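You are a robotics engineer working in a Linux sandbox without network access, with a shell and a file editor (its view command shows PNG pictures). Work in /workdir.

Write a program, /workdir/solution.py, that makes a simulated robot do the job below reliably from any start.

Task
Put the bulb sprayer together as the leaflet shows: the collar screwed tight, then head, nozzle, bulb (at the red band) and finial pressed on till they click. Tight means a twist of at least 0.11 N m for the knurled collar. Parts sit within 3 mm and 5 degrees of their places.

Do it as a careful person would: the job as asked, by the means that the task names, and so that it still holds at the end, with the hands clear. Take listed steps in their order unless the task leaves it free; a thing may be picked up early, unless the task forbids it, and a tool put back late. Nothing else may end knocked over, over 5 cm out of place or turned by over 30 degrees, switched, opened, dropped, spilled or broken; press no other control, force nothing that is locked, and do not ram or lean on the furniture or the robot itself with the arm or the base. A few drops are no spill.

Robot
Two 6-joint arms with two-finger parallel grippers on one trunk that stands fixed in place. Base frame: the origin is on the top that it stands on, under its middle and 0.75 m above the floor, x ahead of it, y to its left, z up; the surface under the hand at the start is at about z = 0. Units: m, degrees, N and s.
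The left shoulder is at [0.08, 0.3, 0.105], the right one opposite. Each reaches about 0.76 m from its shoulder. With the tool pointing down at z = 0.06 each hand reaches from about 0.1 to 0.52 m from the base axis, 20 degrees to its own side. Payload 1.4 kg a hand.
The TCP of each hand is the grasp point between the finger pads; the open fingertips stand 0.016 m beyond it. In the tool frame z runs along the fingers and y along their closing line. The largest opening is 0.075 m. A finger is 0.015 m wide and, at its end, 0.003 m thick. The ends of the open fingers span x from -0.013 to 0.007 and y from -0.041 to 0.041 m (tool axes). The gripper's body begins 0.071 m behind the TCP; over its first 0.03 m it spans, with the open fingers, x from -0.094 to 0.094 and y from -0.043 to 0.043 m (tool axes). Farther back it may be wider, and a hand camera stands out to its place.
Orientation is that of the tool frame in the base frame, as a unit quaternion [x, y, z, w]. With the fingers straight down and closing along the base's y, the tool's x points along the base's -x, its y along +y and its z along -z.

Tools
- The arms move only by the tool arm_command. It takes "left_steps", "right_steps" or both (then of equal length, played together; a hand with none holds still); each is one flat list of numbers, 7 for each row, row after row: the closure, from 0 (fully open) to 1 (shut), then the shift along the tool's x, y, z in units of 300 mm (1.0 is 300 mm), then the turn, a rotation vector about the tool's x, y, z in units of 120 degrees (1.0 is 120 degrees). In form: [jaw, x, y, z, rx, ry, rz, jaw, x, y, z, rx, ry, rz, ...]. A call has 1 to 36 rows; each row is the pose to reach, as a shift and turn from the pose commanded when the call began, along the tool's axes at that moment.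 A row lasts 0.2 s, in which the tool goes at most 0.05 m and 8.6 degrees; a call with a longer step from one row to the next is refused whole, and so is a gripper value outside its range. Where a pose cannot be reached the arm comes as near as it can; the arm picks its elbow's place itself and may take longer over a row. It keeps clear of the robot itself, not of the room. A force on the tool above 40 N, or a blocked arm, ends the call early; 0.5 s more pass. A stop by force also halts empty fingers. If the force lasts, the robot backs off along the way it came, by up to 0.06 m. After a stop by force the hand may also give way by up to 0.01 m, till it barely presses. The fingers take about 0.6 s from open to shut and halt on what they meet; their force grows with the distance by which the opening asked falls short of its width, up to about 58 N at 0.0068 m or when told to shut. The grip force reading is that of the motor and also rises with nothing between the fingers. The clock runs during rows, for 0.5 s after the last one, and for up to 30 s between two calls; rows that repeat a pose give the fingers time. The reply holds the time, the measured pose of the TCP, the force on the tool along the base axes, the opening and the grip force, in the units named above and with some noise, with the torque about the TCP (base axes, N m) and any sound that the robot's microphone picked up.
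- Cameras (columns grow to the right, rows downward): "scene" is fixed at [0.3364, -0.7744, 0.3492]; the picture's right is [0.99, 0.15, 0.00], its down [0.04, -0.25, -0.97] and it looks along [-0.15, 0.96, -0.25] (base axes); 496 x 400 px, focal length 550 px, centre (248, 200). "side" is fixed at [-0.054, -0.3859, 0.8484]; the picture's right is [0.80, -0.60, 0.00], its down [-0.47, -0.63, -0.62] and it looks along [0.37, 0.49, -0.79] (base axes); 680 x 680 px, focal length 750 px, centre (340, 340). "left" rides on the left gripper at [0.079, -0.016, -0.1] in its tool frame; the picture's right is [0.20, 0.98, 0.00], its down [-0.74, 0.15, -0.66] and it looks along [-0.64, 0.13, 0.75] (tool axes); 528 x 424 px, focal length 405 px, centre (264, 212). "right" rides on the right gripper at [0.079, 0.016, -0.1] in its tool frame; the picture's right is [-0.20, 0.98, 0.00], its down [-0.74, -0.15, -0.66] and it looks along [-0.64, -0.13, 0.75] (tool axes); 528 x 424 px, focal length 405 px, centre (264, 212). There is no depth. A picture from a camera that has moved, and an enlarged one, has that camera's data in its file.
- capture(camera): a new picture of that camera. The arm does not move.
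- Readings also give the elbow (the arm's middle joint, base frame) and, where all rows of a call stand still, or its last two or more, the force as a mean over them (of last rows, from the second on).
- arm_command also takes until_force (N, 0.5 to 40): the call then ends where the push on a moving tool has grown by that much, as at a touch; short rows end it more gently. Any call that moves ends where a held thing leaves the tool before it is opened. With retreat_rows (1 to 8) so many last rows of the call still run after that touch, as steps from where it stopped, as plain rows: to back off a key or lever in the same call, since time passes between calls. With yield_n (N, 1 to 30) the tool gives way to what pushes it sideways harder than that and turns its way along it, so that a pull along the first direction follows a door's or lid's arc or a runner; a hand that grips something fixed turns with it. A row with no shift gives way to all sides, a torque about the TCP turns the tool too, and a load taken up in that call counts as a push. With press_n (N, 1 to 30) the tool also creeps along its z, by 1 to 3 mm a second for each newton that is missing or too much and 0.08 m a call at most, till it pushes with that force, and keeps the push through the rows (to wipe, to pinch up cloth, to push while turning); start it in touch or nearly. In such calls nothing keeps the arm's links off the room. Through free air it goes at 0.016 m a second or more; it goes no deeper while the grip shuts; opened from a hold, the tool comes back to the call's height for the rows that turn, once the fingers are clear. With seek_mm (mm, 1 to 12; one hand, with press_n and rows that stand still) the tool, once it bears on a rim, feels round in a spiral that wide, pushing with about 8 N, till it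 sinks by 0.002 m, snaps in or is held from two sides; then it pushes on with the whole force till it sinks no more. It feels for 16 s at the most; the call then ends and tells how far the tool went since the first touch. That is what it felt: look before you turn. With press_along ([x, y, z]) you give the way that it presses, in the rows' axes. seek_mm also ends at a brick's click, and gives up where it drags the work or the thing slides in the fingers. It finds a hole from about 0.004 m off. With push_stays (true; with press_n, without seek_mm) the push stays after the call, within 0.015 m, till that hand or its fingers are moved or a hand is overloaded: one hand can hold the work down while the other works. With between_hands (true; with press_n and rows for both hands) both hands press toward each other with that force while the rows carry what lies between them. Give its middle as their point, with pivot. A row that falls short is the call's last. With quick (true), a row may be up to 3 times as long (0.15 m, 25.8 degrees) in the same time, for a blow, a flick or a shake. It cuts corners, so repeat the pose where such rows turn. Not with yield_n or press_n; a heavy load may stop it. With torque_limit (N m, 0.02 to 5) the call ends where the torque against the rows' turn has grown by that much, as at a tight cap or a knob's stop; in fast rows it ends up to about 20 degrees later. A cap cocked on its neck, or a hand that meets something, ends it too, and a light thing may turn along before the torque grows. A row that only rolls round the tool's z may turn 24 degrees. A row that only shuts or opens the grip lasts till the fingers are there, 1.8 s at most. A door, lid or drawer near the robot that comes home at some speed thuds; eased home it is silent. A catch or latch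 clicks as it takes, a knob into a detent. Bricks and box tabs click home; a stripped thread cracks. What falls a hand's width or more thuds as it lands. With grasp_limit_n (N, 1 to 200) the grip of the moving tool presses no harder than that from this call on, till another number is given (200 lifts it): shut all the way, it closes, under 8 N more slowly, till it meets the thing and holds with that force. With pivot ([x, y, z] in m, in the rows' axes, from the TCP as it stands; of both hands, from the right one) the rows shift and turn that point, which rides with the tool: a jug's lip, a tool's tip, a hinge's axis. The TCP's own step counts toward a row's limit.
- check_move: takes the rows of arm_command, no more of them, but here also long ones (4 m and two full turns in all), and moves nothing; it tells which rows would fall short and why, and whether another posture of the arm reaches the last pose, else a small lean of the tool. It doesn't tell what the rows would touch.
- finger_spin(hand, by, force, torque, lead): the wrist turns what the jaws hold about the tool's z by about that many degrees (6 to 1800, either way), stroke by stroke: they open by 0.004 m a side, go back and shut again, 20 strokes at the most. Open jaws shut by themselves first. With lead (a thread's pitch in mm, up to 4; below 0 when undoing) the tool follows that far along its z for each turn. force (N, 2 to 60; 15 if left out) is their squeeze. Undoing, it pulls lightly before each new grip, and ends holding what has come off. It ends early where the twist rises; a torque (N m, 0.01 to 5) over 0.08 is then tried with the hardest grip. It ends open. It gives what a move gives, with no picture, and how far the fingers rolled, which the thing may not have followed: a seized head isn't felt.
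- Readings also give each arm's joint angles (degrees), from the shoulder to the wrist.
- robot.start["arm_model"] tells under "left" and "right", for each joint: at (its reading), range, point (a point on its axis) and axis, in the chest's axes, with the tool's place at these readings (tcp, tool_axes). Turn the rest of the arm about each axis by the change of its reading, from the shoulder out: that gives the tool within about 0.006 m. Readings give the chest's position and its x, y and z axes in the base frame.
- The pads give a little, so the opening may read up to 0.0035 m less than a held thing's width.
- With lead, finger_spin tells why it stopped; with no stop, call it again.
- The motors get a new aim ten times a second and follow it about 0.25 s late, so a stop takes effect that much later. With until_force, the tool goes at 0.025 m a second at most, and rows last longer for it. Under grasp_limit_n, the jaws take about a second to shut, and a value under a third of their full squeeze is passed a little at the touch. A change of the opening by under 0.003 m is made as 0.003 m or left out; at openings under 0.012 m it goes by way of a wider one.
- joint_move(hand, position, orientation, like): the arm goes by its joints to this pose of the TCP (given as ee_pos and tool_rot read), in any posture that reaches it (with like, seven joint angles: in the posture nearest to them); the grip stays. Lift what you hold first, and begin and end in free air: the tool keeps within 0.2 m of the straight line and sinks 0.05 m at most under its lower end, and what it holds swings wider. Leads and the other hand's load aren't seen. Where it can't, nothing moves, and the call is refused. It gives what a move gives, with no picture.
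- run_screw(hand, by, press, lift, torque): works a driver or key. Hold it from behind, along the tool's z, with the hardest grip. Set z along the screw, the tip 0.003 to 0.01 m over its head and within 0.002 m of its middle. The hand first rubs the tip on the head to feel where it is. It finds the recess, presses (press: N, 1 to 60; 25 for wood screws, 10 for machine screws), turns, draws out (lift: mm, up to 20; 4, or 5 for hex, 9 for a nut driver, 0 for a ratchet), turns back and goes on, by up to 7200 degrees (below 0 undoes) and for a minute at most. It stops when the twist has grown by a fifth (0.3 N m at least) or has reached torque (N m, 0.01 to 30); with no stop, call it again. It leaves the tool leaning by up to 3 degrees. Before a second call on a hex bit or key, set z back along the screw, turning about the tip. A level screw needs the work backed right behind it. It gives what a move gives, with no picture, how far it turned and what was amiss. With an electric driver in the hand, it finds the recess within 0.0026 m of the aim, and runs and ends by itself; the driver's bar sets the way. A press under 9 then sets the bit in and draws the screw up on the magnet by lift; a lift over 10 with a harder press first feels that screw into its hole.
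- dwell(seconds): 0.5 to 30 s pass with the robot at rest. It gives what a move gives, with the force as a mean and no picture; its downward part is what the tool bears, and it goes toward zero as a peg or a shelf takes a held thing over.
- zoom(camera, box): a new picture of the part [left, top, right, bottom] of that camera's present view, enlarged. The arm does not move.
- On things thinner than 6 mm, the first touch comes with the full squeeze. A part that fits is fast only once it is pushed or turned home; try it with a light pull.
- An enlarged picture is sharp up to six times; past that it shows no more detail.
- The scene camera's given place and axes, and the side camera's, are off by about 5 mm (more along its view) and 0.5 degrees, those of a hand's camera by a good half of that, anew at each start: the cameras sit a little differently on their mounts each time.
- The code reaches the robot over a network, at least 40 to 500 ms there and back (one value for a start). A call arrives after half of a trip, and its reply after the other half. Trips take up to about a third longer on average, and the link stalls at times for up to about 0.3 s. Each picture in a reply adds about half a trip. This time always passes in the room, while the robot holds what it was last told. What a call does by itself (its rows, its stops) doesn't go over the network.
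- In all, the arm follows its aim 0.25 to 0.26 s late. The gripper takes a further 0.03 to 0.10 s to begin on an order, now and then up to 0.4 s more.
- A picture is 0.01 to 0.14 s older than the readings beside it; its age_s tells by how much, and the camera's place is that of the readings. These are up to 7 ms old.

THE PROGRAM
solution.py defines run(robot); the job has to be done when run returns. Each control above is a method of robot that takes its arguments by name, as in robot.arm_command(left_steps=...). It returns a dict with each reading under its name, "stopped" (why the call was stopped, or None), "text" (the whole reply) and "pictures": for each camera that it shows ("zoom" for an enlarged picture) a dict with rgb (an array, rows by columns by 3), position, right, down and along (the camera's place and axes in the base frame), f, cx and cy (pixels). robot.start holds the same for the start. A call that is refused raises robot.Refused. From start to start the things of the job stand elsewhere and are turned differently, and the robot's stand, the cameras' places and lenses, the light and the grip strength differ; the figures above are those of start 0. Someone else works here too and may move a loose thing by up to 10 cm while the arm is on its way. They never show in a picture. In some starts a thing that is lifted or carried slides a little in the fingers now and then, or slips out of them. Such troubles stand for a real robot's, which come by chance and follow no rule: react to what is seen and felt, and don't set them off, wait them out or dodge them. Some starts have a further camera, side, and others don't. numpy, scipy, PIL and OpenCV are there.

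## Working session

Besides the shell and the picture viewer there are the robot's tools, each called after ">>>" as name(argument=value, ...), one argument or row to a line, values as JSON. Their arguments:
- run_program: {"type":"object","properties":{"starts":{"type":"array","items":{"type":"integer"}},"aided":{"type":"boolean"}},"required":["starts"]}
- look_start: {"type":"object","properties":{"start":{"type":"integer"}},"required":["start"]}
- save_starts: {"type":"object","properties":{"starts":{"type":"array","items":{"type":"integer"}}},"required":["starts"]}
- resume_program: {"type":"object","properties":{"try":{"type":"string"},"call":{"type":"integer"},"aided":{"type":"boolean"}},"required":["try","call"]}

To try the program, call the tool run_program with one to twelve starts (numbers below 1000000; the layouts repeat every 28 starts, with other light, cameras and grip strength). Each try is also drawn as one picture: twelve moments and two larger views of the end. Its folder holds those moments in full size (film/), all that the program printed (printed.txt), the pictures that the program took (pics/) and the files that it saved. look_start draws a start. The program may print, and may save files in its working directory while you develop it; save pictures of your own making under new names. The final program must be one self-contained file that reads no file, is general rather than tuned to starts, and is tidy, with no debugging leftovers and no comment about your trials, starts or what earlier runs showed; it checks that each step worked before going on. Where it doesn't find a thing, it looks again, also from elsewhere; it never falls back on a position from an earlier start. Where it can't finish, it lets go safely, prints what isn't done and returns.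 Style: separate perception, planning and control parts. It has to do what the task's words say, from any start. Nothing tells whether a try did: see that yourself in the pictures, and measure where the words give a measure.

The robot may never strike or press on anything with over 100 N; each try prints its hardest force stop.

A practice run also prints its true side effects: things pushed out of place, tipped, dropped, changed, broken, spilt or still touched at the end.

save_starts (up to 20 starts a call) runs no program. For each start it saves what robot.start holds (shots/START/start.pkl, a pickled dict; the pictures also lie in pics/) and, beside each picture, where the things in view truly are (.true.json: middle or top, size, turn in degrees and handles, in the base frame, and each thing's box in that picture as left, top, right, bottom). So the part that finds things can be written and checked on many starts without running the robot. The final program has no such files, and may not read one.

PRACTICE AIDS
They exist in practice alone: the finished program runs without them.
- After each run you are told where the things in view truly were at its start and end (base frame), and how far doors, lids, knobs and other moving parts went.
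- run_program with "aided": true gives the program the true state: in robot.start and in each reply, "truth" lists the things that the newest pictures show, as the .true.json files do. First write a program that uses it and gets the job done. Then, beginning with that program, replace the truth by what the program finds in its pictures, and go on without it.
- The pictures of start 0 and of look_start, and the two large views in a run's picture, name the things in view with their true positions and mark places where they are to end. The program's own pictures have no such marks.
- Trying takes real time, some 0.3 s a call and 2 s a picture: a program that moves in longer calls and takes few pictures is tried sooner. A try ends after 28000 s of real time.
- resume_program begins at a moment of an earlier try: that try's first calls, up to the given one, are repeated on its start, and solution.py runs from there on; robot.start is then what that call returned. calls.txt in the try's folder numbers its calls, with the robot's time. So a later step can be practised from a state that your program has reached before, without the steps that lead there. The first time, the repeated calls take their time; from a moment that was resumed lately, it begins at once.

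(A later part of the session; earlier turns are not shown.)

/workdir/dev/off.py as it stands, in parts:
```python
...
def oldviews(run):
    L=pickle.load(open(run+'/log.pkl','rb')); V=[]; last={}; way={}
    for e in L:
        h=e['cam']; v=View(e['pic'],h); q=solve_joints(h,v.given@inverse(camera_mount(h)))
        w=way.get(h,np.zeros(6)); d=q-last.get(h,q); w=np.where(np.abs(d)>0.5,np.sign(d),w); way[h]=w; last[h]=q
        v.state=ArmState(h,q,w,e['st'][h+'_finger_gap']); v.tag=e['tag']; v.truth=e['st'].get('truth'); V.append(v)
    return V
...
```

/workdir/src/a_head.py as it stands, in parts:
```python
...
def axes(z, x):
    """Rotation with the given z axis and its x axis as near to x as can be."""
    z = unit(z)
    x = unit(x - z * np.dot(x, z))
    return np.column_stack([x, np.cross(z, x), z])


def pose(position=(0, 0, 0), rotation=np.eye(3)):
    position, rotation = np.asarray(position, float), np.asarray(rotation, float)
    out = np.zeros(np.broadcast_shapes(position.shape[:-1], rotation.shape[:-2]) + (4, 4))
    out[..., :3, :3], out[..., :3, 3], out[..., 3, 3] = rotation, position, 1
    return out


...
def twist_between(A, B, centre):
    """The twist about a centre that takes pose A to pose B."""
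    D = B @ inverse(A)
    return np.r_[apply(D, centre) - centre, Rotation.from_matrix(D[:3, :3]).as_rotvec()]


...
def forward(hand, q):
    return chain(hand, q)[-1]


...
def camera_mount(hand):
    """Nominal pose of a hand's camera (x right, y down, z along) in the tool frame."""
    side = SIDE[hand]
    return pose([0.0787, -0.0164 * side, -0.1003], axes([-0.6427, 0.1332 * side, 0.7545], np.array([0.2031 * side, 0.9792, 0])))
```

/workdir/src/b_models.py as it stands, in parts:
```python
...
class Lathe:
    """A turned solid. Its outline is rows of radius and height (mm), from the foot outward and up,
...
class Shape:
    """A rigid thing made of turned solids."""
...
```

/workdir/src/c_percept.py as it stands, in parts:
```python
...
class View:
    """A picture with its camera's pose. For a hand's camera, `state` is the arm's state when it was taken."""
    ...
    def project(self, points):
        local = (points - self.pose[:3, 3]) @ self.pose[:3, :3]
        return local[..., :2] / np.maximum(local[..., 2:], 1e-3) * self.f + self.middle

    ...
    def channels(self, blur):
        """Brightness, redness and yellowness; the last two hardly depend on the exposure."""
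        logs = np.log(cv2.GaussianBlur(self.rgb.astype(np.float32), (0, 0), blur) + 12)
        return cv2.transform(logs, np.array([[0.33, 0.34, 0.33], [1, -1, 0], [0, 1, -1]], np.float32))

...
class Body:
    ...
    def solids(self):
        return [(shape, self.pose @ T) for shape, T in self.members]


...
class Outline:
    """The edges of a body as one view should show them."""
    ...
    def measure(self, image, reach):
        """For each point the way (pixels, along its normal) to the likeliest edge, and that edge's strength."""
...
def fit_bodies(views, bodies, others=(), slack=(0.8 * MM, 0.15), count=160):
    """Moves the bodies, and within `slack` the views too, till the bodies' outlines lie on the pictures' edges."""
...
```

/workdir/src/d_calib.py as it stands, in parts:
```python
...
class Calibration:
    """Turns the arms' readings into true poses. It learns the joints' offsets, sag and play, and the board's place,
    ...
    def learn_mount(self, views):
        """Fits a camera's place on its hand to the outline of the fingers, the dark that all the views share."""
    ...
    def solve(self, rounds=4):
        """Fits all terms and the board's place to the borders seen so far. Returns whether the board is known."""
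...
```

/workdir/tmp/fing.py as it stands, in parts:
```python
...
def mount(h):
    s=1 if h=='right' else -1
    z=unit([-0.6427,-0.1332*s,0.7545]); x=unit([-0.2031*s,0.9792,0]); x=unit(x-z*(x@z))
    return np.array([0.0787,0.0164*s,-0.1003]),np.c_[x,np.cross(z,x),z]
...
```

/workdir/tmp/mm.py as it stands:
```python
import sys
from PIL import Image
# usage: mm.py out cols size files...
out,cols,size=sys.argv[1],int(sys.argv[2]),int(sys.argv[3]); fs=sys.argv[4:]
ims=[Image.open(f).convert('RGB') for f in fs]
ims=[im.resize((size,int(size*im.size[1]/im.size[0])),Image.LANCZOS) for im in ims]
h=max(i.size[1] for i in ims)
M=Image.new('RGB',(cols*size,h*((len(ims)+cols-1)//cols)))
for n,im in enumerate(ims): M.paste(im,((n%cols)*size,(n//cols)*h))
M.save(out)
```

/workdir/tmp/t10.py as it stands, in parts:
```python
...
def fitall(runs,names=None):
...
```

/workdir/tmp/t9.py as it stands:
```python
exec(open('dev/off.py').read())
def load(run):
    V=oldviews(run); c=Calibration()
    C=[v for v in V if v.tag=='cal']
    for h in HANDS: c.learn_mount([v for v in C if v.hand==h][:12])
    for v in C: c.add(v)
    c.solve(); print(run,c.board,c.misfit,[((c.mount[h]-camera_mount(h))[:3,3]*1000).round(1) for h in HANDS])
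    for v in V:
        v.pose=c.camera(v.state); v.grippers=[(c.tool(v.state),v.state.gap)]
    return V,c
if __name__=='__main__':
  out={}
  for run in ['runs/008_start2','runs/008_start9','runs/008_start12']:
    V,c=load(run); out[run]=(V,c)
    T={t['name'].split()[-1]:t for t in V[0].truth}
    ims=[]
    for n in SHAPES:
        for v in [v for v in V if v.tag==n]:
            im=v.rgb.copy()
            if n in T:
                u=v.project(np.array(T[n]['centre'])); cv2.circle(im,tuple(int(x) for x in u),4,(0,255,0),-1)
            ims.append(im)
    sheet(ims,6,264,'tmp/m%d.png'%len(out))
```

View /workdir/tmp/m1.png

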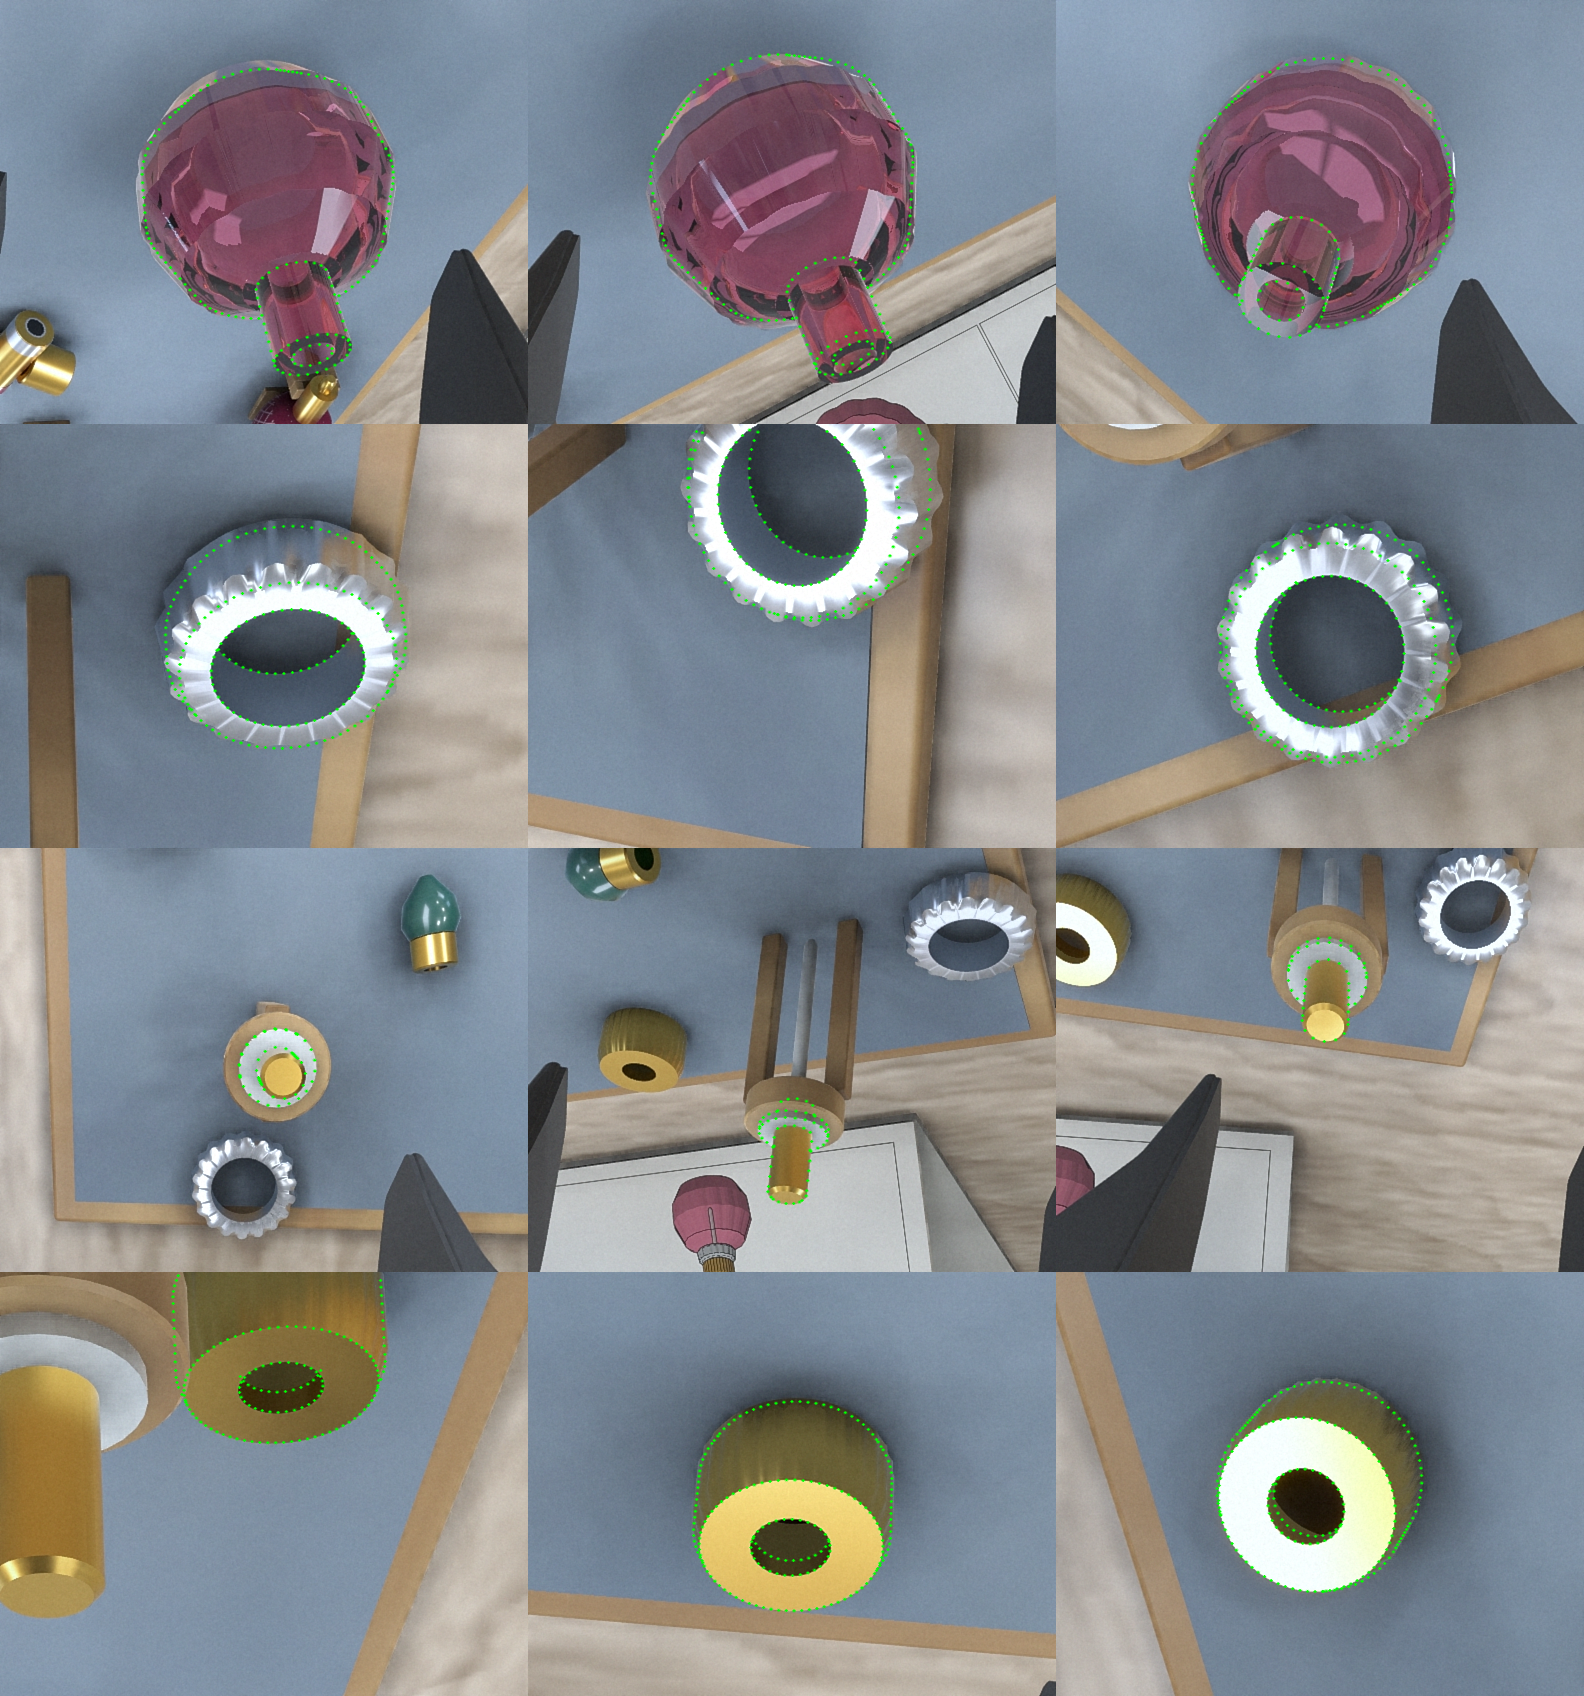

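View /workdir/tmp/m2.png

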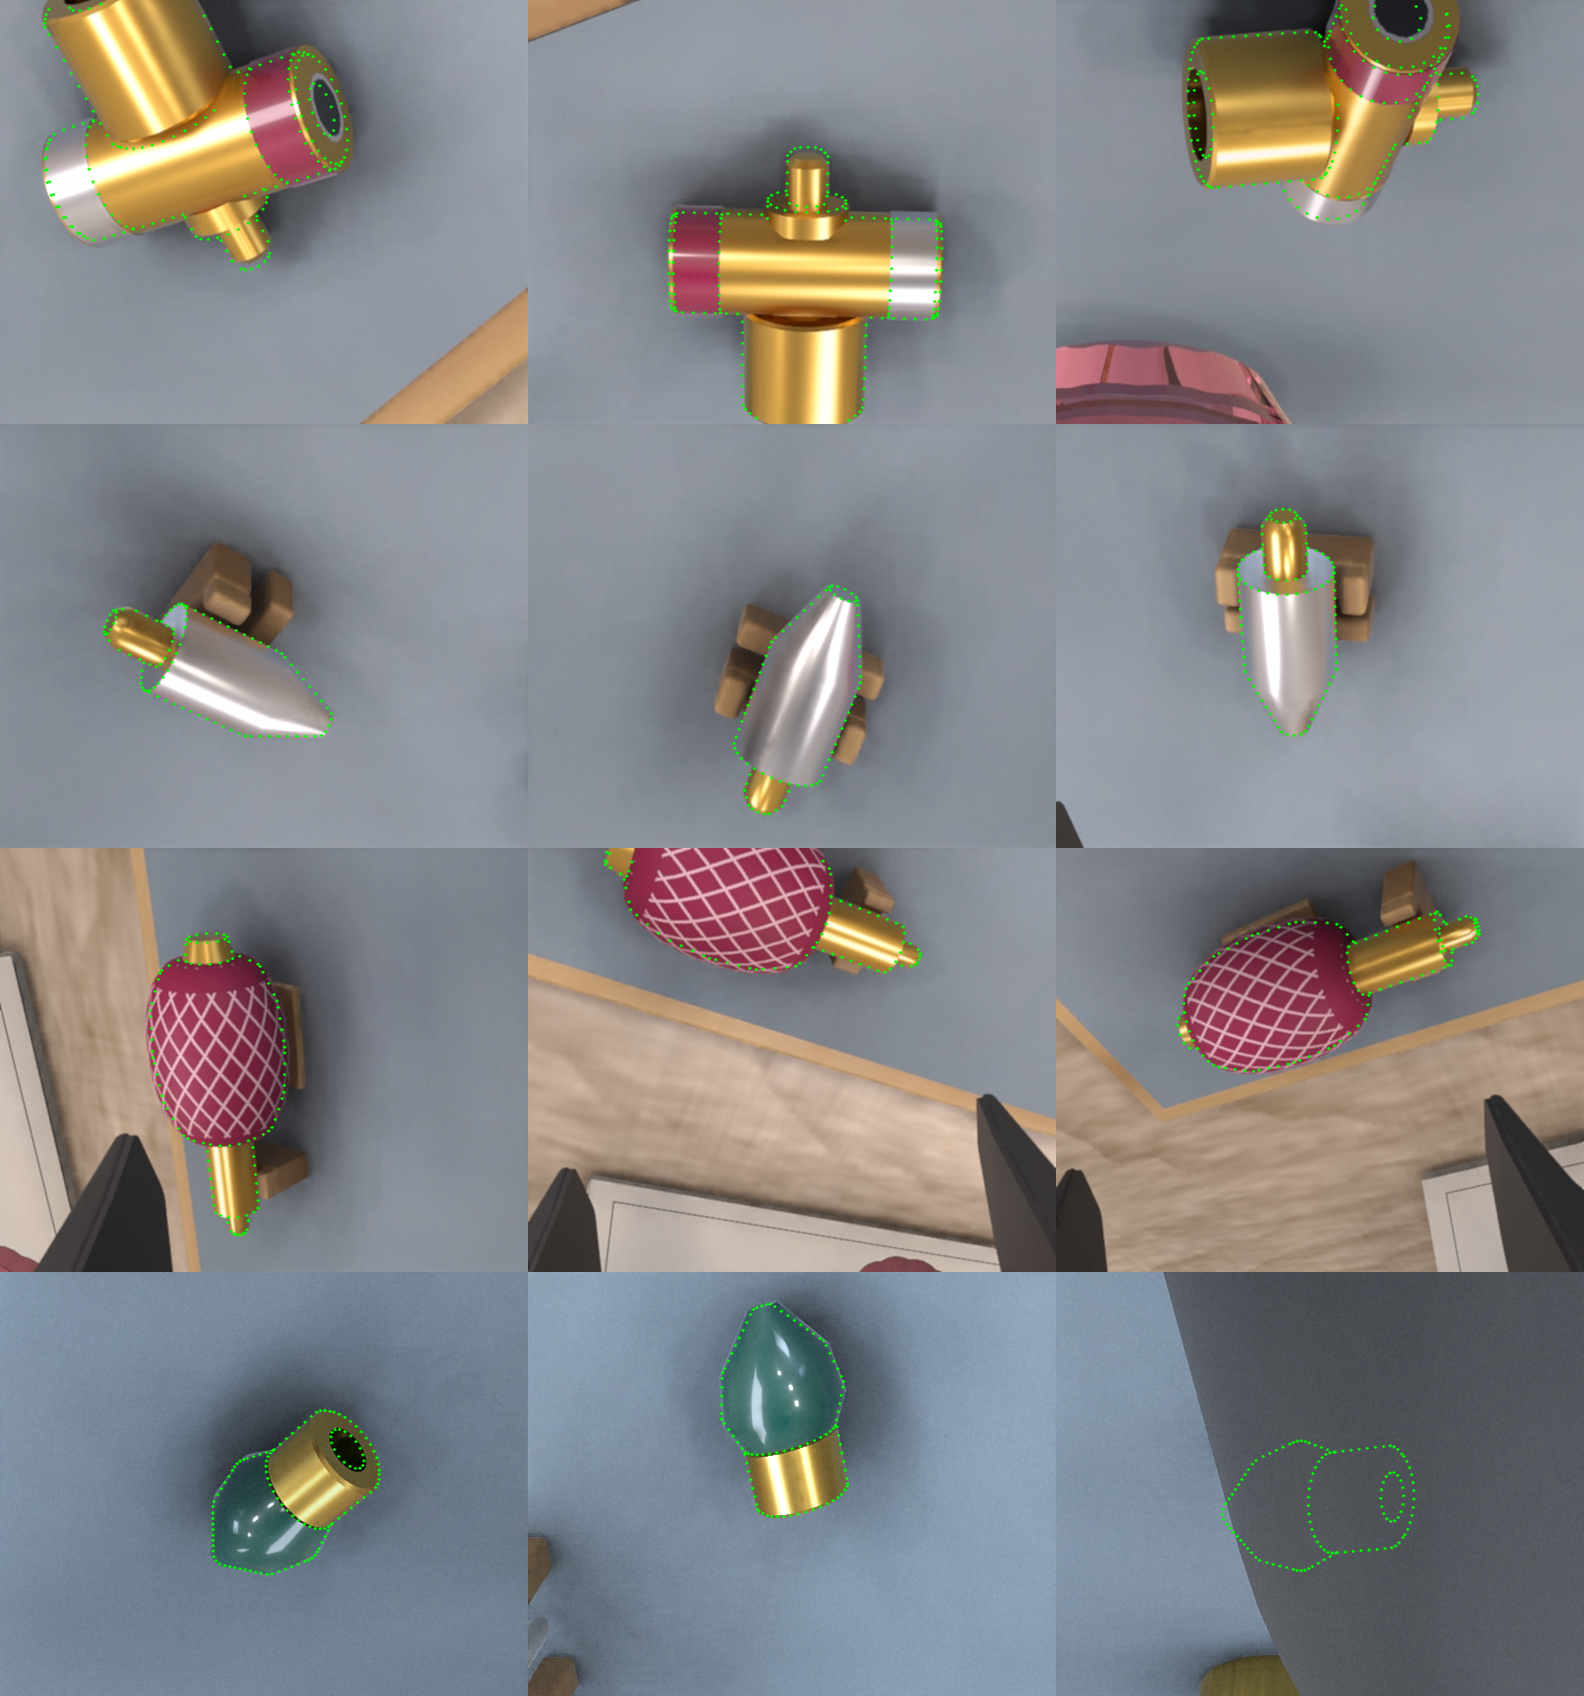

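```bash
cd /workdir; cat > tmp/dims.py <<'EOF'
import sys; ARG=sys.argv[1:]; sys.argv=sys.argv[:1]
exec(open('tmp/t10.py').read())
def head(p):
    return Shape(Lathe([(p['bore'], 0, BRASS), (9-p['ch'], 0, BRASS), (9, p['ch'], BRASS), (9, p['sh']-p['ch'], BRASS), (9-p['ch'], p['sh'], BRASS), (0, p['sh'], NONE),
                         (0, 13, NONE), (p['bore'], 13, BRASS)]),
                  Lathe([(0, -19, DARK), (p['hole'], -19, BRASS), (p['r']-0.6, -19, BRASS), (p['r'], -p['b2'], SILVER), (p['r'], -p['b1'], BRASS), (p['r'], p['b1'], RED), (p['r'], p['b2'], BRASS),
                         (p['r']-0.6, 19, BRASS), (p['hole'], 19, DARK), (0, 19, NONE)], pose(Z * p['ch_']*MM, axes(X, Z))),
                  Lathe([(0, 24, BRASS), (p['pr'], 24, BRASS), (p['pr'], p['ph'], BRASS), (p['pin'], p['ph'], BRASS), (p['pin'], p['top']-p['pc'], BRASS), (p['pin']-p['pc'], p['top'], BRASS), (0, p['top'], NONE)]))
def finial(p):
    return Shape(Lathe([(p['bore'], 0, BRASS), (p['r']-p['ch'], 0, BRASS), (p['r'], p['ch'], BRASS), (p['r'], p['h'], GREEN), (8.5, p['z1'], GREEN), (p['r2'], p['z2'], GREEN), (p['r3'], 26, GREEN),
                           (0, 26, NONE), (0, 8, NONE), (p['bore'], 8, BRASS)]))
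def nozzle(p):
    return Shape(Lathe([(0, 0, BRASS), (p['tip'], 0, BRASS), (p['pin'], p['pc'], BRASS),(p['pin'], p['pl'], SILVER), (6.5, p['pl'], SILVER), (6.5, p['z'], SILVER), (p['r'], 34, SILVER), (0, 34, NONE)]))
def bulb(p):
    return Shape(Lathe([(0, 0, BRASS), (1.8, 0, BRASS), (2.9, 1.8, BRASS),(2.9, p['pl'], BRASS), (p['r'], p['pl'], BRASS), (p['r'], p['z0'], RED), (p['r0'], p['z0'], RED), (p['r1'], p['z0']+3, RED), (p['r2'], 42, RED), (17, 54, RED), (p['r3'], 66, RED),
                               (p['r4'], p['z5']-3, RED), (p['r5'], p['z5'], RED), (p['r6'], p['z5'], BRASS), (p['r7'], 83, BRASS), (0, 83, NONE)]), spacing=3.5 * MM)
def ring(p):
    return Shape(Lathe([(p['bore'], 0, SILVER), (p['r0'], 0, SILVER), (p['r'], p['z'], SILVER), (p['r'], 10-p['z'], SILVER), (p['r0'], 10, SILVER), (p['bore'], 10, SILVER)]))
def collar(p):
    return Shape(Lathe([(10.3, 0, BRASS), (p['r0'], 0, BRASS), (p['r'], p['z'], BRASS), (p['r'], 16-p['z'], BRASS), (p['r0'], 16, BRASS), (p['hole'], 16, BRASS),
                           (p['hole'], p['in'], NONE), (10.3, p['in'], NONE)]))
def tube(p):
    return Shape(Lathe([(0, -60, NONE), (2, -60, NONE), (2, -6, NONE), (4.8, -6, NONE), (4.8, 0, NONE), (9, 0, WHITE), (9, p['f'], WHITE),
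                         (p['r'], p['f'], BRASS), (p['r'], p['top']-p['c'], BRASS), (p['r']-p['c'], p['top'], BRASS), (0, p['top'], NONE)]))
def flacon(p):
    return Shape(Lathe([(0, 0, GLASS), (p['r0'], 0, GLASS), (p['r1'], p['z1'], GLASS), (p['r2'], p['z2'], GLASS), (p['r3'], p['z3'], GLASS), (p['r4'], p['z4'], GLASS),
                           (p['n'], p['z4'], GLASS), (p['n'], 78, GLASS), (p['b'], 78, GLASS), (p['b'], 60, NONE), (0, 60, NONE)]), spacing=5 * MM)
P=dict(head=dict(bore=5.2,ch=0.6,sh=16,hole=3.1,r=7.5,b1=12,b2=18.3,ch_=22,pr=5.5,ph=31,pin=2.8,top=38,pc=1),
 finial=dict(bore=3.1,r=6.5,ch=0.5,h=9,z1=14,r2=7,z2=19.5,r3=1.3),nozzle=dict(tip=1.8,pin=2.9,pc=1.8,pl=8,z=23.5,r=2),
 bulb=dict(pl=8,r=6.2,z0=30,r0=7.5,r1=12.5,r2=16,r3=16,r4=12.5,z5=78,r5=7.5,r6=6,r7=5),ring=dict(bore=10.6,r0=15.2,r=16.6,z=3),
 collar=dict(r0=13,r=14,z=2.5,hole=5.6,**{'in':13}),tube=dict(f=2,r=4.9,top=20,c=1),
 flacon=dict(r0=24,r1=34,z1=13,r2=35.3,z2=29.5,r3=26.5,z3=49,r4=13,z4=56,n=9.8,b=5.2))
for n in ARG:
    runs=['runs/008_start2','runs/008_start9','runs/008_start12']
    if n=='flacon': runs=runs[:2]
    p=P[n]; SHAPES[n]=globals()[n](p)
    res=fitall(runs,[n]); data=[(b,W,[v.channels(0.8) for v in W]) for b,W in res.values()]
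    def score(p,refit=False):
        S=globals()[n](p); tot=0;cnt=0
        for b,W,I in data:
            b.members=[(S,np.eye(4))]
            if refit: b.reach=1*MM; fit_bodies(W,[b],slack=(1.5*MM,0.3))
            for v,im in zip(W,I):
                o=Outline(v,b,b.solids(),300)
                if len(o.points)<8: continue
                way,w=o.measure(im,0.8*MM); tot+=(w*np.exp(-0.5*(way/o.scale/0.25e-3)**2)).sum(); cnt+=len(w)
        return tot/cnt
    for rnd,st in enumerate((0.5,0.3,0.2,0.1,0.1)):
        best=score(p,True)
        for k in p:
            for d in (st,-st,2*st,-2*st):
                q=dict(p); q[k]=round(q[k]+d,2)
                if q[k]<0.1: continue
                s=score(q)
                if s>best: best,p=s,q
        print(n,round(best,3),p,flush=True)
EOF
(python3 tmp/dims.py head finial ring tube > tmp/d1.txt 2>&1 &  python3 tmp/dims.py nozzle bulb collar flacon > tmp/d2.txt 2>&1; wait); grep -v "^runs" tmp/d1.txt tmp/d2.txt -h
```

```text
head    [-2.4895  0.4034  0.0175] 101.9 sup 0.21 col 0.66 n 545 t 0.2
head    [0.8897 3.1439 2.0542] 100.3 sup 0.55 col 0.92 n 527 t 0.4
head    [-0.3632  1.945   3.6157] 101.1 sup 0.68 col 0.94 n 626 t 0.2
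head 0.319 {'bore': 5.2, 'ch': 0.6, 'sh': 16, 'hole': 3.1, 'r': 7.5, 'b1': 12, 'b2': 18.3, 'ch_': 22, 'pr': 5.5, 'ph': 31, 'pin': 2.8, 'top': 37.5, 'pc': 1}
head 0.325 {'bore': 5.5, 'ch': 0.6, 'sh': 16, 'hole': 3.1, 'r': 7.5, 'b1': 11.7, 'b2': 18.3, 'ch_': 22, 'pr': 5.5, 'ph': 31, 'pin': 2.8, 'top': 37.5, 'pc': 1}
head 0.332 {'bore': 5.5, 'ch': 0.8, 'sh': 16, 'hole': 3.1, 'r': 7.5, 'b1': 11.7, 'b2': 18.3, 'ch_': 22, 'pr': 5.5, 'ph': 30.8, 'pin': 2.8, 'top': 37.5, 'pc': 1}
head 0.338 {'bore': 5.4, 'ch': 0.8, 'sh': 15.9, 'hole': 3.2, 'r': 7.5, 'b1': 11.8, 'b2': 18.3, 'ch_': 22, 'pr': 5.6, 'ph': 30.8, 'pin': 2.8, 'top': 37.5, 'pc': 1.1}
head 0.341 {'bore': 5.4, 'ch': 0.7, 'sh': 15.9, 'hole': 3.2, 'r': 7.5, 'b1': 11.8, 'b2': 18.3, 'ch_': 22, 'pr': 5.7, 'ph': 30.7, 'pin': 2.8, 'top': 37.5, 'pc': 1.1}
finial  [ 2.9854 -2.5209 -1.2695] 178.8 sup 0.50 col 0.49 n 360 t 0.1
finial  [ 0.8587 -0.6196  0.6282] 97.5 sup 0.48 col 0.60 n 339 t 0.1
finial  [-1.919   2.2286 -1.8059] 103.3 sup 0.31 col 0.53 n 339 t 0.1
finial 0.252 {'bore': 3.6, 'r': 6.5, 'ch': 0.5, 'h': 9, 'z1': 13.5, 'r2': 7, 'z2': 19.5, 'r3': 1.8}
finial 0.268 {'bore': 3.3, 'r': 6.5, 'ch': 0.5, 'h': 9, 'z1': 13.2, 'r2': 7, 'z2': 19.5, 'r3': 1.8}
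finial 0.304 {'bore': 3.3, 'r': 6.5, 'ch': 0.5, 'h': 9, 'z1': 13.2, 'r2': 7, 'z2': 19.5, 'r3': 2.0}
finial 0.335 {'bore': 3.4, 'r': 6.5, 'ch': 0.5, 'h': 8.9, 'z1': 13.2, 'r2': 7.1, 'z2': 19.5, 'r3': 2.1}
finial 0.339 {'bore': 3.4, 'r': 6.5, 'ch': 0.5, 'h': 8.9, 'z1': 13.2, 'r2': 7.2, 'z2': 19.4, 'r3': 2.1}
ring    [ 1.2397 -3.6672  0.559 ] 0.3 sup 0.45 col 0.93 n 699 t 0.2
ring    [-0.6397  0.5823  1.0321] 0.5 sup 0.50 col 0.84 n 625 t 0.2
ring    [-0.9065  2.217   1.0774] 0.4 sup 0.47 col 0.76 n 599 t 0.2
ring 0.296 {'bore': 10.6, 'r0': 16.7, 'r': 16.1, 'z': 4.0}
ring 0.3 {'bore': 10.6, 'r0': 16.7, 'r': 15.8, 'z': 3.7}
ring 0.3 {'bore': 10.6, 'r0': 16.7, 'r': 15.8, 'z': 3.7}
ring 0.3 {'bore': 10.6, 'r0': 16.7, 'r': 15.8, 'z': 3.8}
ring 0.3 {'bore': 10.6, 'r0': 16.7, 'r': 15.9, 'z': 3.8}
tube    [ 2.3914 -3.0784 -0.0963] 0.5 sup 0.25 col 0.52 n 168 t 0.1
tube    [ 0.5658 -0.3953  1.1904] 0.5 sup 0.76 col 0.99 n 169 t 0.1
tube    [-3.0524  2.4803  1.4302] 1.0 sup 0.75 col 0.98 n 170 t 0.1
tube 0.338 {'f': 2, 'r': 4.9, 'top': 20, 'c': 1}
tube 0.356 {'f': 2, 'r': 4.6, 'top': 20.3, 'c': 1}
tube 0.382 {'f': 2, 'r': 4.6, 'top': 20.1, 'c': 1}
tube 0.389 {'f': 2, 'r': 4.6, 'top': 20.0, 'c': 1}
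tube 0.394 {'f': 2, 'r': 4.6, 'top': 19.9, 'c': 1}
nozzle  [-1.6781  1.1528 -1.0137] 89.4 sup 0.22 col 0.83 n 246 t 0.1
nozzle  [0.1266 0.8923 3.5935] 89.5 sup 0.77 col 0.96 n 290 t 0.1
nozzle  [0.4152 1.5952 2.0887] 89.6 sup 0.73 col 0.96 n 294 t 0.1
nozzle 0.315 {'tip': 1.8, 'pin': 2.9, 'pc': 1.8, 'pl': 8, 'z': 24.0, 'r': 2.5}
nozzle 0.323 {'tip': 1.8, 'pin': 2.9, 'pc': 1.8, 'pl': 8, 'z': 24.0, 'r': 2.5}
nozzle 0.325 {'tip': 1.8, 'pin': 2.9, 'pc': 1.8, 'pl': 8, 'z': 24.0, 'r': 2.5}
nozzle 0.327 {'tip': 1.8, 'pin': 2.8, 'pc': 1.8, 'pl': 8, 'z': 23.9, 'r': 2.5}
nozzle 0.328 {'tip': 1.8, 'pin': 2.8, 'pc': 1.8, 'pl': 8, 'z': 23.9, 'r': 2.4}
bulb    [-2.0673 -1.1599 -2.5897] 88.2 sup 0.37 col 0.71 n 244 t 0.1
bulb    [0.7082 1.3086 0.0264] 90.2 sup 0.65 col 0.96 n 312 t 0.1
bulb    [-1.0202  3.1607  1.1181] 90.1 sup 0.69 col 0.95 n 277 t 0.2
bulb 0.347 {'pl': 8, 'r': 6.2, 'z0': 30, 'r0': 8.0, 'r1': 12.5, 'r2': 17.0, 'r3': 16.5, 'r4': 12.5, 'z5': 78, 'r5': 8.0, 'r6': 6.5, 'r7': 4.5}
bulb 0.363 {'pl': 8, 'r': 6.2, 'z0': 30, 'r0': 8.0, 'r1': 12.8, 'r2': 17.0, 'r3': 16.8, 'r4': 12.5, 'z5': 78, 'r5': 8.3, 'r6': 6.5, 'r7': 4.5}
bulb 0.369 {'pl': 8, 'r': 6.2, 'z0': 30, 'r0': 8.2, 'r1': 12.8, 'r2': 17.0, 'r3': 17.0, 'r4': 12.5, 'z5': 78, 'r5': 8.5, 'r6': 6.5, 'r7': 4.5}
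bulb 0.379 {'pl': 7.9, 'r': 6.2, 'z0': 30.1, 'r0': 8.5, 'r1': 12.8, 'r2': 17.0, 'r3': 17.1, 'r4': 12.5, 'z5': 77.9, 'r5': 8.5, 'r6': 6.6, 'r7': 4.6}
bulb 0.384 {'pl': 7.9, 'r': 6.2, 'z0': 30.1, 'r0': 8.5, 'r1': 12.8, 'r2': 17.1, 'r3': 17.0, 'r4': 12.8, 'z5': 77.8, 'r5': 8.5, 'r6': 6.5, 'r7': 4.7}
collar  [ 0.6581 -3.763  -2.2954] 5.0 sup 0.17 col 0.69 n 586 t 0.2
collar  [ 0.1933 -0.2278  0.5097] 1.0 sup 0.71 col 0.91 n 539 t 0.2
collar  [-4.9378  4.1251  2.4176] 0.9 sup 0.73 col 0.97 n 584 t 0.2
collar 0.335 {'r0': 13, 'r': 12.5, 'z': 4.0, 'hole': 5.6, 'in': 13}
collar 0.343 {'r0': 13, 'r': 12.8, 'z': 4.6, 'hole': 5.6, 'in': 13}
collar 0.35 {'r0': 13, 'r': 13.0, 'z': 4.6, 'hole': 5.6, 'in': 12.8}
collar 0.354 {'r0': 13, 'r': 13.0, 'z': 4.5, 'hole': 5.6, 'in': 12.8}
collar 0.356 {'r0': 13, 'r': 13.0, 'z': 4.5, 'hole': 5.6, 'in': 12.8}
flacon  [-1.1363 -1.2046  1.8498] 0.9 sup 0.34 col 0.73 n 407 t 0.2
flacon  [ 0.859  -1.9474  1.492 ] 0.7 sup 0.51 col 0.76 n 499 t 0.2
flacon 0.17 {'r0': 24, 'r1': 34, 'z1': 13, 'r2': 35.3, 'z2': 29.0, 'r3': 26.5, 'z3': 49.5, 'r4': 13, 'z4': 55.5, 'n': 9.8, 'b': 5.7}
flacon 0.176 {'r0': 24, 'r1': 34, 'z1': 13.3, 'r2': 35.3, 'z2': 29.0, 'r3': 26.5, 'z3': 49.5, 'r4': 13, 'z4': 55.5, 'n': 9.8, 'b': 5.7}
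flacon 0.179 {'r0': 24.2, 'r1': 33.8, 'z1': 13.1, 'r2': 35.1, 'z2': 29.2, 'r3': 26.5, 'z3': 49.7, 'r4': 13, 'z4': 55.3, 'n': 9.8, 'b': 5.7}
flacon 0.184 {'r0': 24.3, 'r1': 33.8, 'z1': 13.0, 'r2': 35.1, 'z2': 29.2, 'r3': 26.5, 'z3': 49.6, 'r4': 13, 'z4': 55.3, 'n': 9.8, 'b': 5.6}
flacon 0.187 {'r0': 24.3, 'r1': 33.8, 'z1': 12.9, 'r2': 35.1, 'z2': 29.1, 'r3': 26.5, 'z3': 49.6, 'r4': 13, 'z4': 55.3, 'n': 9.8, 'b': 5.6}
```

```bash
cd /workdir; python3 tmp/t10.py 2; python3 tmp/mm.py tmp/a.png 2 800 tmp/m1.png tmp/m2.png
```

```text
runs/008_start2 [ 0.2584 -0.0074 -1.7104] 0.5489239722196759 [array([ 0.2, -0.3,  0.6]), array([ 1.4, -6.1,  3.4])]
flacon  [-1.1363 -1.2046  1.8498] 0.9 sup 0.34 col 0.73 n 407 t 0.1
ring    [ 1.2489 -3.6608  0.5345] 0.3 sup 0.44 col 0.92 n 706 t 0.2
tube    [ 2.4507 -3.1228 -0.1614] 0.4 sup 0.26 col 0.53 n 176 t 0.1
collar  [ 0.6581 -3.763  -2.2954] 5.0 sup 0.17 col 0.69 n 586 t 0.2
head    [-2.5131  0.2021 -0.1443] 102.0 sup 0.20 col 0.68 n 572 t 0.2
nozzle  [-1.6781  1.1528 -1.0137] 89.4 sup 0.22 col 0.83 n 246 t 0.1
bulb    [-2.2325 -1.1569 -2.3428] 88.3 sup 0.37 col 0.71 n 240 t 0.2
finial  [ 2.9854 -2.5209 -1.2695] 178.8 sup 0.50 col 0.49 n 360 t 0.2
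```

View /workdir/tmp/a.png

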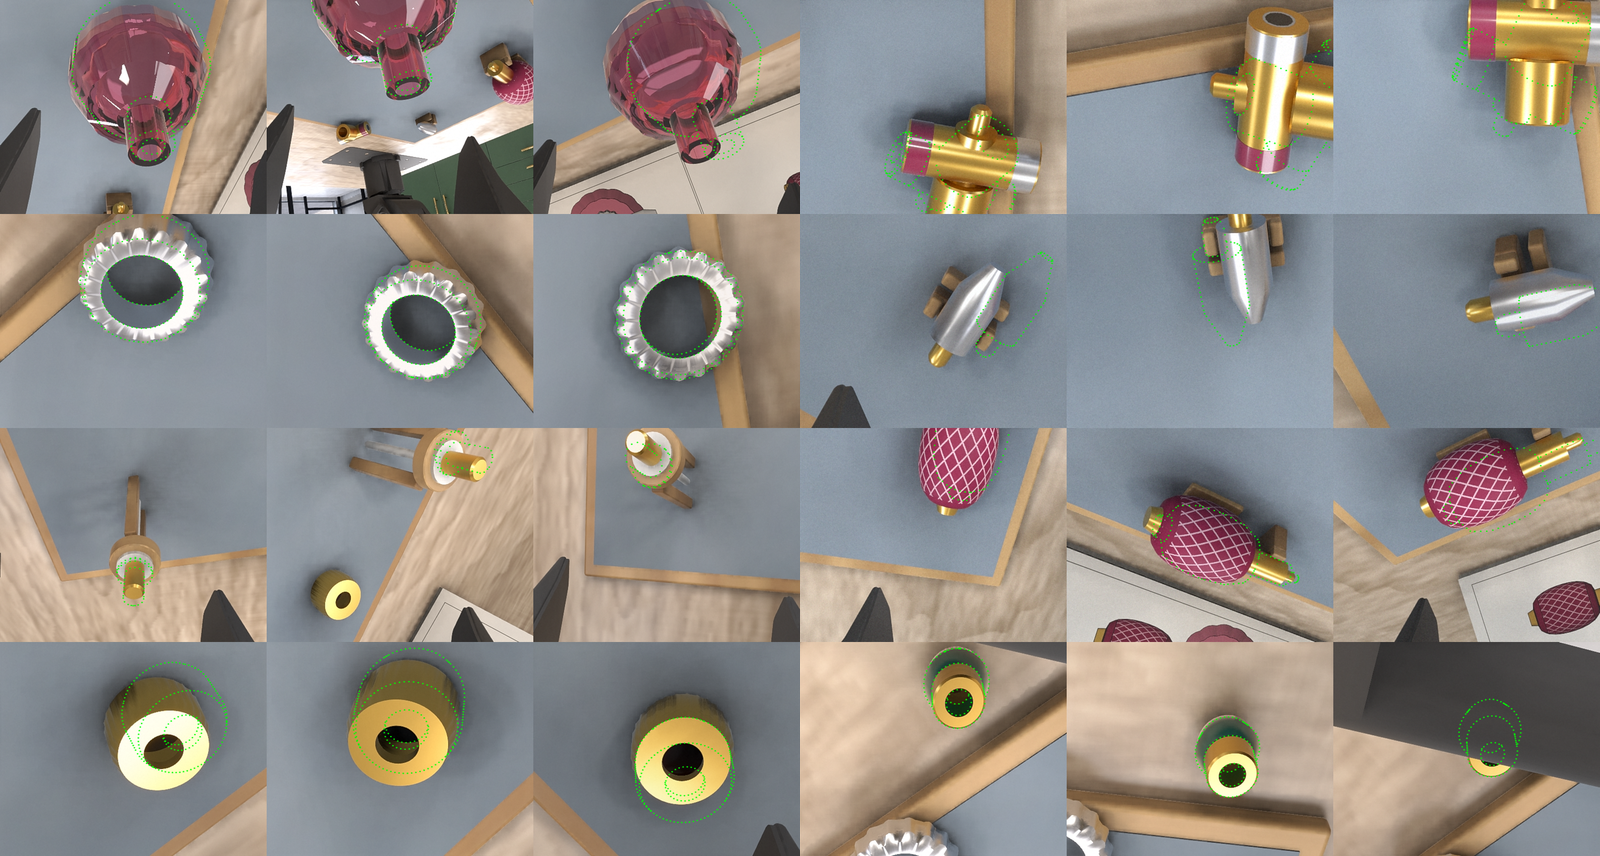

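```bash
cd /workdir; cat > tmp/t11.py <<'EOF'
exec(open('dev/off.py').read())
V=oldviews('runs/008_start2'); C=[v for v in V if v.tag=='cal']; c=Calibration(); ims=[]
for h in HANDS:
    W=[v for v in C if v.hand==h]; c.learn_mount(W); print(len(W),[round(v.state.gap,4) for v in W], W[0].f)
    g=np.mean([v.rgb for v in W],0).astype(np.uint8); g=cv2.resize(g,None,fx=1.5,fy=1.5)
    v=W[0]; v.pose=c.mount[h]
    for s in (1,-1):
        u=v.project((FINGER_OUTLINE+Y*v.state.gap/2)*[1,s,1]); cv2.polylines(g,[np.rint(((u+.5)*1.5-.5)*16).astype(np.int32)],False,(0,255,0),1,cv2.LINE_AA,4)
    ims.append(g)
cv2.imwrite('tmp/a.png',np.hstack(ims)[:,:,::-1])
for v in C: c.add(v)
c.solve(); print(c.board,c.misfit)
for h in HANDS: x=c.terms[h]; print('  ',np.degrees(x[:18]).round(2),(x[18:21]*1000).round(1),np.degrees(x[21:]).round(2), [len(s[3]) for s in c.sights if s[0]==h])
c.solve(8); print(c.board,c.misfit)
for h in HANDS: x=c.terms[h]; print('  ',np.degrees(x[:18]).round(2),(x[18:21]*1000).round(1),np.degrees(x[21:]).round(2))
EOF
python3 tmp/t11.py
```

```text
15 [0.075, 0.075, 0.075, 0.075, 0.075, 0.075, 0.075, 0.075, 0.075, 0.075, 0.075, 0.075, 0.075, 0.075, 0.075] 405.4
9 [0.075, 0.075, 0.075, 0.075, 0.075, 0.075, 0.075, 0.075, 0.075] 405.4
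[ 0.2584 -0.0074 -1.7102] 0.5484065045350288
   [ 1.74 -1.28  0.   -1.67 -0.62 -1.38  0.    0.11  0.14  0.09  1.26  0.   -0.01 -0.15 -0.09  0.02  0.01 -0.03] [-0.4 -0.3  0. ] [-0.16 -0.19  0.35] [2, 4, 1, 4, 4, 4, 3, 3, 4, 2, 2, 3, 3, 3, 3]
   [-1.27  0.05  0.66  2.07  0.54 -1.81  0.    0.01 -0.03  0.41  0.78  0.   -0.06 -0.11 -0.13 -0.07 -0.1  -0.05] [-0.2 -0.   0.1] [-0.15 -0.13 -0.06] [2, 3, 4, 4, 3, 3, 3, 3, 4]
[ 0.2583 -0.0073 -1.7235] 0.5395215314765791
   [ 1.71 -1.35 -0.05 -1.67 -0.6  -1.42  0.    0.13  0.15  0.15  1.04  0.   -0.03 -0.17 -0.09  0.02 -0.02 -0.  ] [-0.5 -0.3  0. ] [-0.14 -0.15  0.34]
   [-1.26 -0.03  0.69  2.04  0.54 -1.8   0.    0.02 -0.03  0.4   0.82  0.   -0.05 -0.11 -0.12 -0.07 -0.11 -0.05] [-0.2 -0.   0.1] [-0.15 -0.12 -0.05]
```

View /workdir/tmp/a.png

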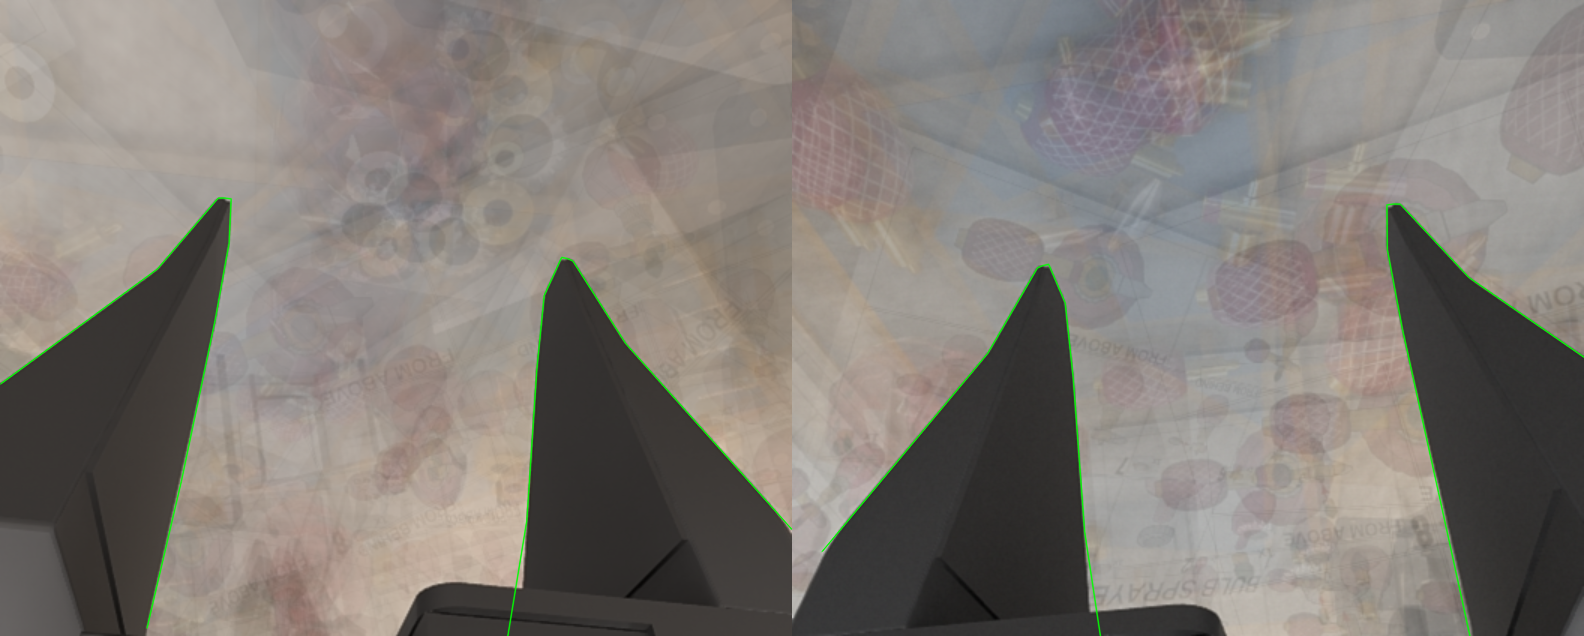

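```bash
cd /workdir; cat > tmp/t12.py <<'EOF'
exec(open('dev/off.py').read())
for s in range(0,28,3):
    st=pickle.load(open('shots/%d/start.pkl'%s,'rb'))
    for h in HANDS:
        T=pose(st[h+'_ee_pos'],Rotation.from_quat(st[h+'_tool_rot']).as_matrix()); v=View(st['pictures'][h])
        tw=twist_between(camera_mount(h),inverse(T)@v.given,camera_mount(h)[:3,3])
        q=np.delete(st[h+'_joint angles'],2); t2=twist_between(forward(h,q),T,T[:3,3])
        print(s,h,(tw[:3]*1000).round(1),np.degrees(tw[3:]).round(2),v.f,(t2[:3]*1000).round(1),np.degrees(t2[3:]).round(2))
print(st['arm_model'])
EOF
python3 tmp/t12.py
```

```text
0 left [ 0.3 -0.3  0.4] [-0.05  0.06  0.03] 405.4 [ 0.1  0.3 -0.3] [-0.04 -0.02  0.14]
0 right [-0.1  0.8 -0.4] [ 0.07  0.   -0.14] 405.4 [ 0.  -0.2  0.1] [ 0.04 -0.03 -0.04]
3 left [0.1 0.1 0.6] [-0.    0.03  0.09] 405.4 [ 0.3 -0.4  0.3] [-0.03 -0.09  0.04]
3 right [-0.2  0.4 -0.4] [ 0.04  0.07 -0.05] 405.4 [ 0.1 -0.  -0.1] [ 0.04 -0.03 -0.06]
6 left [0.2 0.5 0.8] [ 0.   -0.15 -0.08] 405.4 [-0.2 -0.2 -0.1] [0.06 0.15 0.02]
6 right [-0.2 -0.8 -0.7] [-0.01 -0.13 -0.16] 405.4 [ 0.1  0.2 -0.2] [ 0.04  0.04 -0.03]
9 left [-0.1 -0.1  0.7] [-0.01  0.   -0.07] 405.4 [ 0.2 -0.2  0.4] [-0.04 -0.13 -0.07]
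9 right [ 0.2 -0.5 -0.7] [ 0.13  0.07 -0.15] 405.4 [-0.3 -0.2 -0. ] [ 0.04 -0.05 -0.03]
12 left [-0.1 -0.2  0.5] [-0.01 -0.1   0.02] 405.4 [-0.1 -0.1  0.2] [-0.04 -0.03  0.03]
12 right [-0.2  0.4 -0.3] [-0.06 -0.02 -0.05] 405.4 [-0.4 -0.   0.1] [-0.07 -0.03 -0.04]
15 left [0.3 0.1 0.9] [-0.1  -0.05  0.12] 405.4 [-0.1  0.  -0.1] [-0.04  0.05  0.04]
15 right [-0.9  0.7 -0.8] [ 0.07  0.02 -0.01] 405.4 [-0.2  0.1  0. ] [ 0.04 -0.03  0.04]
18 left [-0.3 -0.2  0.7] [ 0.03 -0.    0.1 ] 405.4 [-0.2  0.  -0.5] [-0.03  0.08  0.03]
18 right [ 1.1  0.3 -1.1] [ 0.07 -0.05  0.09] 405.4 [ 0.5 -0.1  0.1] [ 0.03 -0.13 -0.03]
21 left [-0.2  0.2  0.5] [-0.03  0.07  0.07] 405.4 [ 0.1  0.1 -0.1] [-0.03 -0.07  0.03]
21 right [ 0.7 -0.  -0.4] [0.02 0.02 0.08] 405.4 [-0.   0.1 -0.3] [0.03 0.05 0.07]
24 left [-0.1  0.3  0.5] [ 0.02 -0.04 -0.03] 405.4 [ 0.2 -0.1 -0.2] [-0.04  0.04  0.03]
24 right [ 0.1 -0.9 -0.7] [ 0.03 -0.01 -0.12] 405.4 [ 0.2  0.  -0.1] [ 0.04 -0.03 -0.03]
27 left [-0.1 -0.1  0.6] [ 0.04  0.05 -0.08] 405.4 [-0.2 -0.1 -0.3] [-0.06 -0.03  0.03]
27 right [-0.4  0.5 -1.1] [ 0.19  0.02 -0.13] 405.4 [-0.2 -0.1 -0.2] [ 0.04  0.01 -0.04]
{'left': {'at': [0.23, 24.9, 0.0, 72.25, 82.68, 89.59, 0.44], 'range': [[-148.0, 173.0], [-88.0, 118.0], [0.0, 0.0], [2.0, 175.0], [-88.0, 88.0], [2.0, 178.0], [-118.0, 118.0]], 'point': [[0.06, 0.3, -0.0409], [0.08, 0.2999, 0.0], [0.08, 0.2999, 0.0], [0.1911, 0.2995, 0.2395], [0.4417, 0.2985, 0.2686], [0.4814, 0.2983, 0.1947], [0.442, 0.2982, 0.1593]], 'axis': [[0.0, 0.0, -1.0], [0.0039, 1.0, 0.0], [0.0, 0.0, 0.0], [0.0039, 1.0, 0.0], [0.0039, 1.0, 0.0], [1.0, -0.0039, 0.0031], [-0.0031, 0.0071, 1.0]], 'slides': [False, False, False, False, False, False, False], 'tcp': [0.3984, 0.2972, 0.0281], 'tool_axes': [[-1.0, -0.0038, -0.003], [-0.0038, 1.0, -0.0071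], [0.0031, -0.0071, -1.0]]}, 'right': {'at': [0.18, 24.9, 0.0, 72.59, 82.64, 89.73, 0.49], 'range': [[-148.0, 173.0], [-88.0, 118.0], [0.0, 0.0], [2.0, 175.0], [-88.0, 88.0], [2.0, 178.0], [-118.0, 118.0]], 'point': [[0.06, -0.3, -0.0409], [0.08, -0.2999, 0.0], [0.08, -0.2999, 0.0], [0.1912, -0.2996, 0.2395], [0.4419, -0.2987, 0.267], [0.4812, -0.2986, 0.1929], [0.4417, -0.2986, 0.1577]], 'axis': [[0.0, 0.0, 1.0], [-0.0032, 1.0, 0.0], [0.0, 0.0, 0.0], [-0.0032, 1.0, 0.0], [-0.0032, 1.0, 0.0], [-1.0, -0.0032, 0.0023], [-0.0023, 0.0047, -1.0]], 'slides': [False, False, False, False, False, False, False], 'tcp': [0.3973, -0.2978, 0.0268], 'tool_axes': [[-1.0, 0.0053, 0.0023], [0.0053, 1.0, 0.0047], [-0.0023, 0.0047, -1.0]]}}
```

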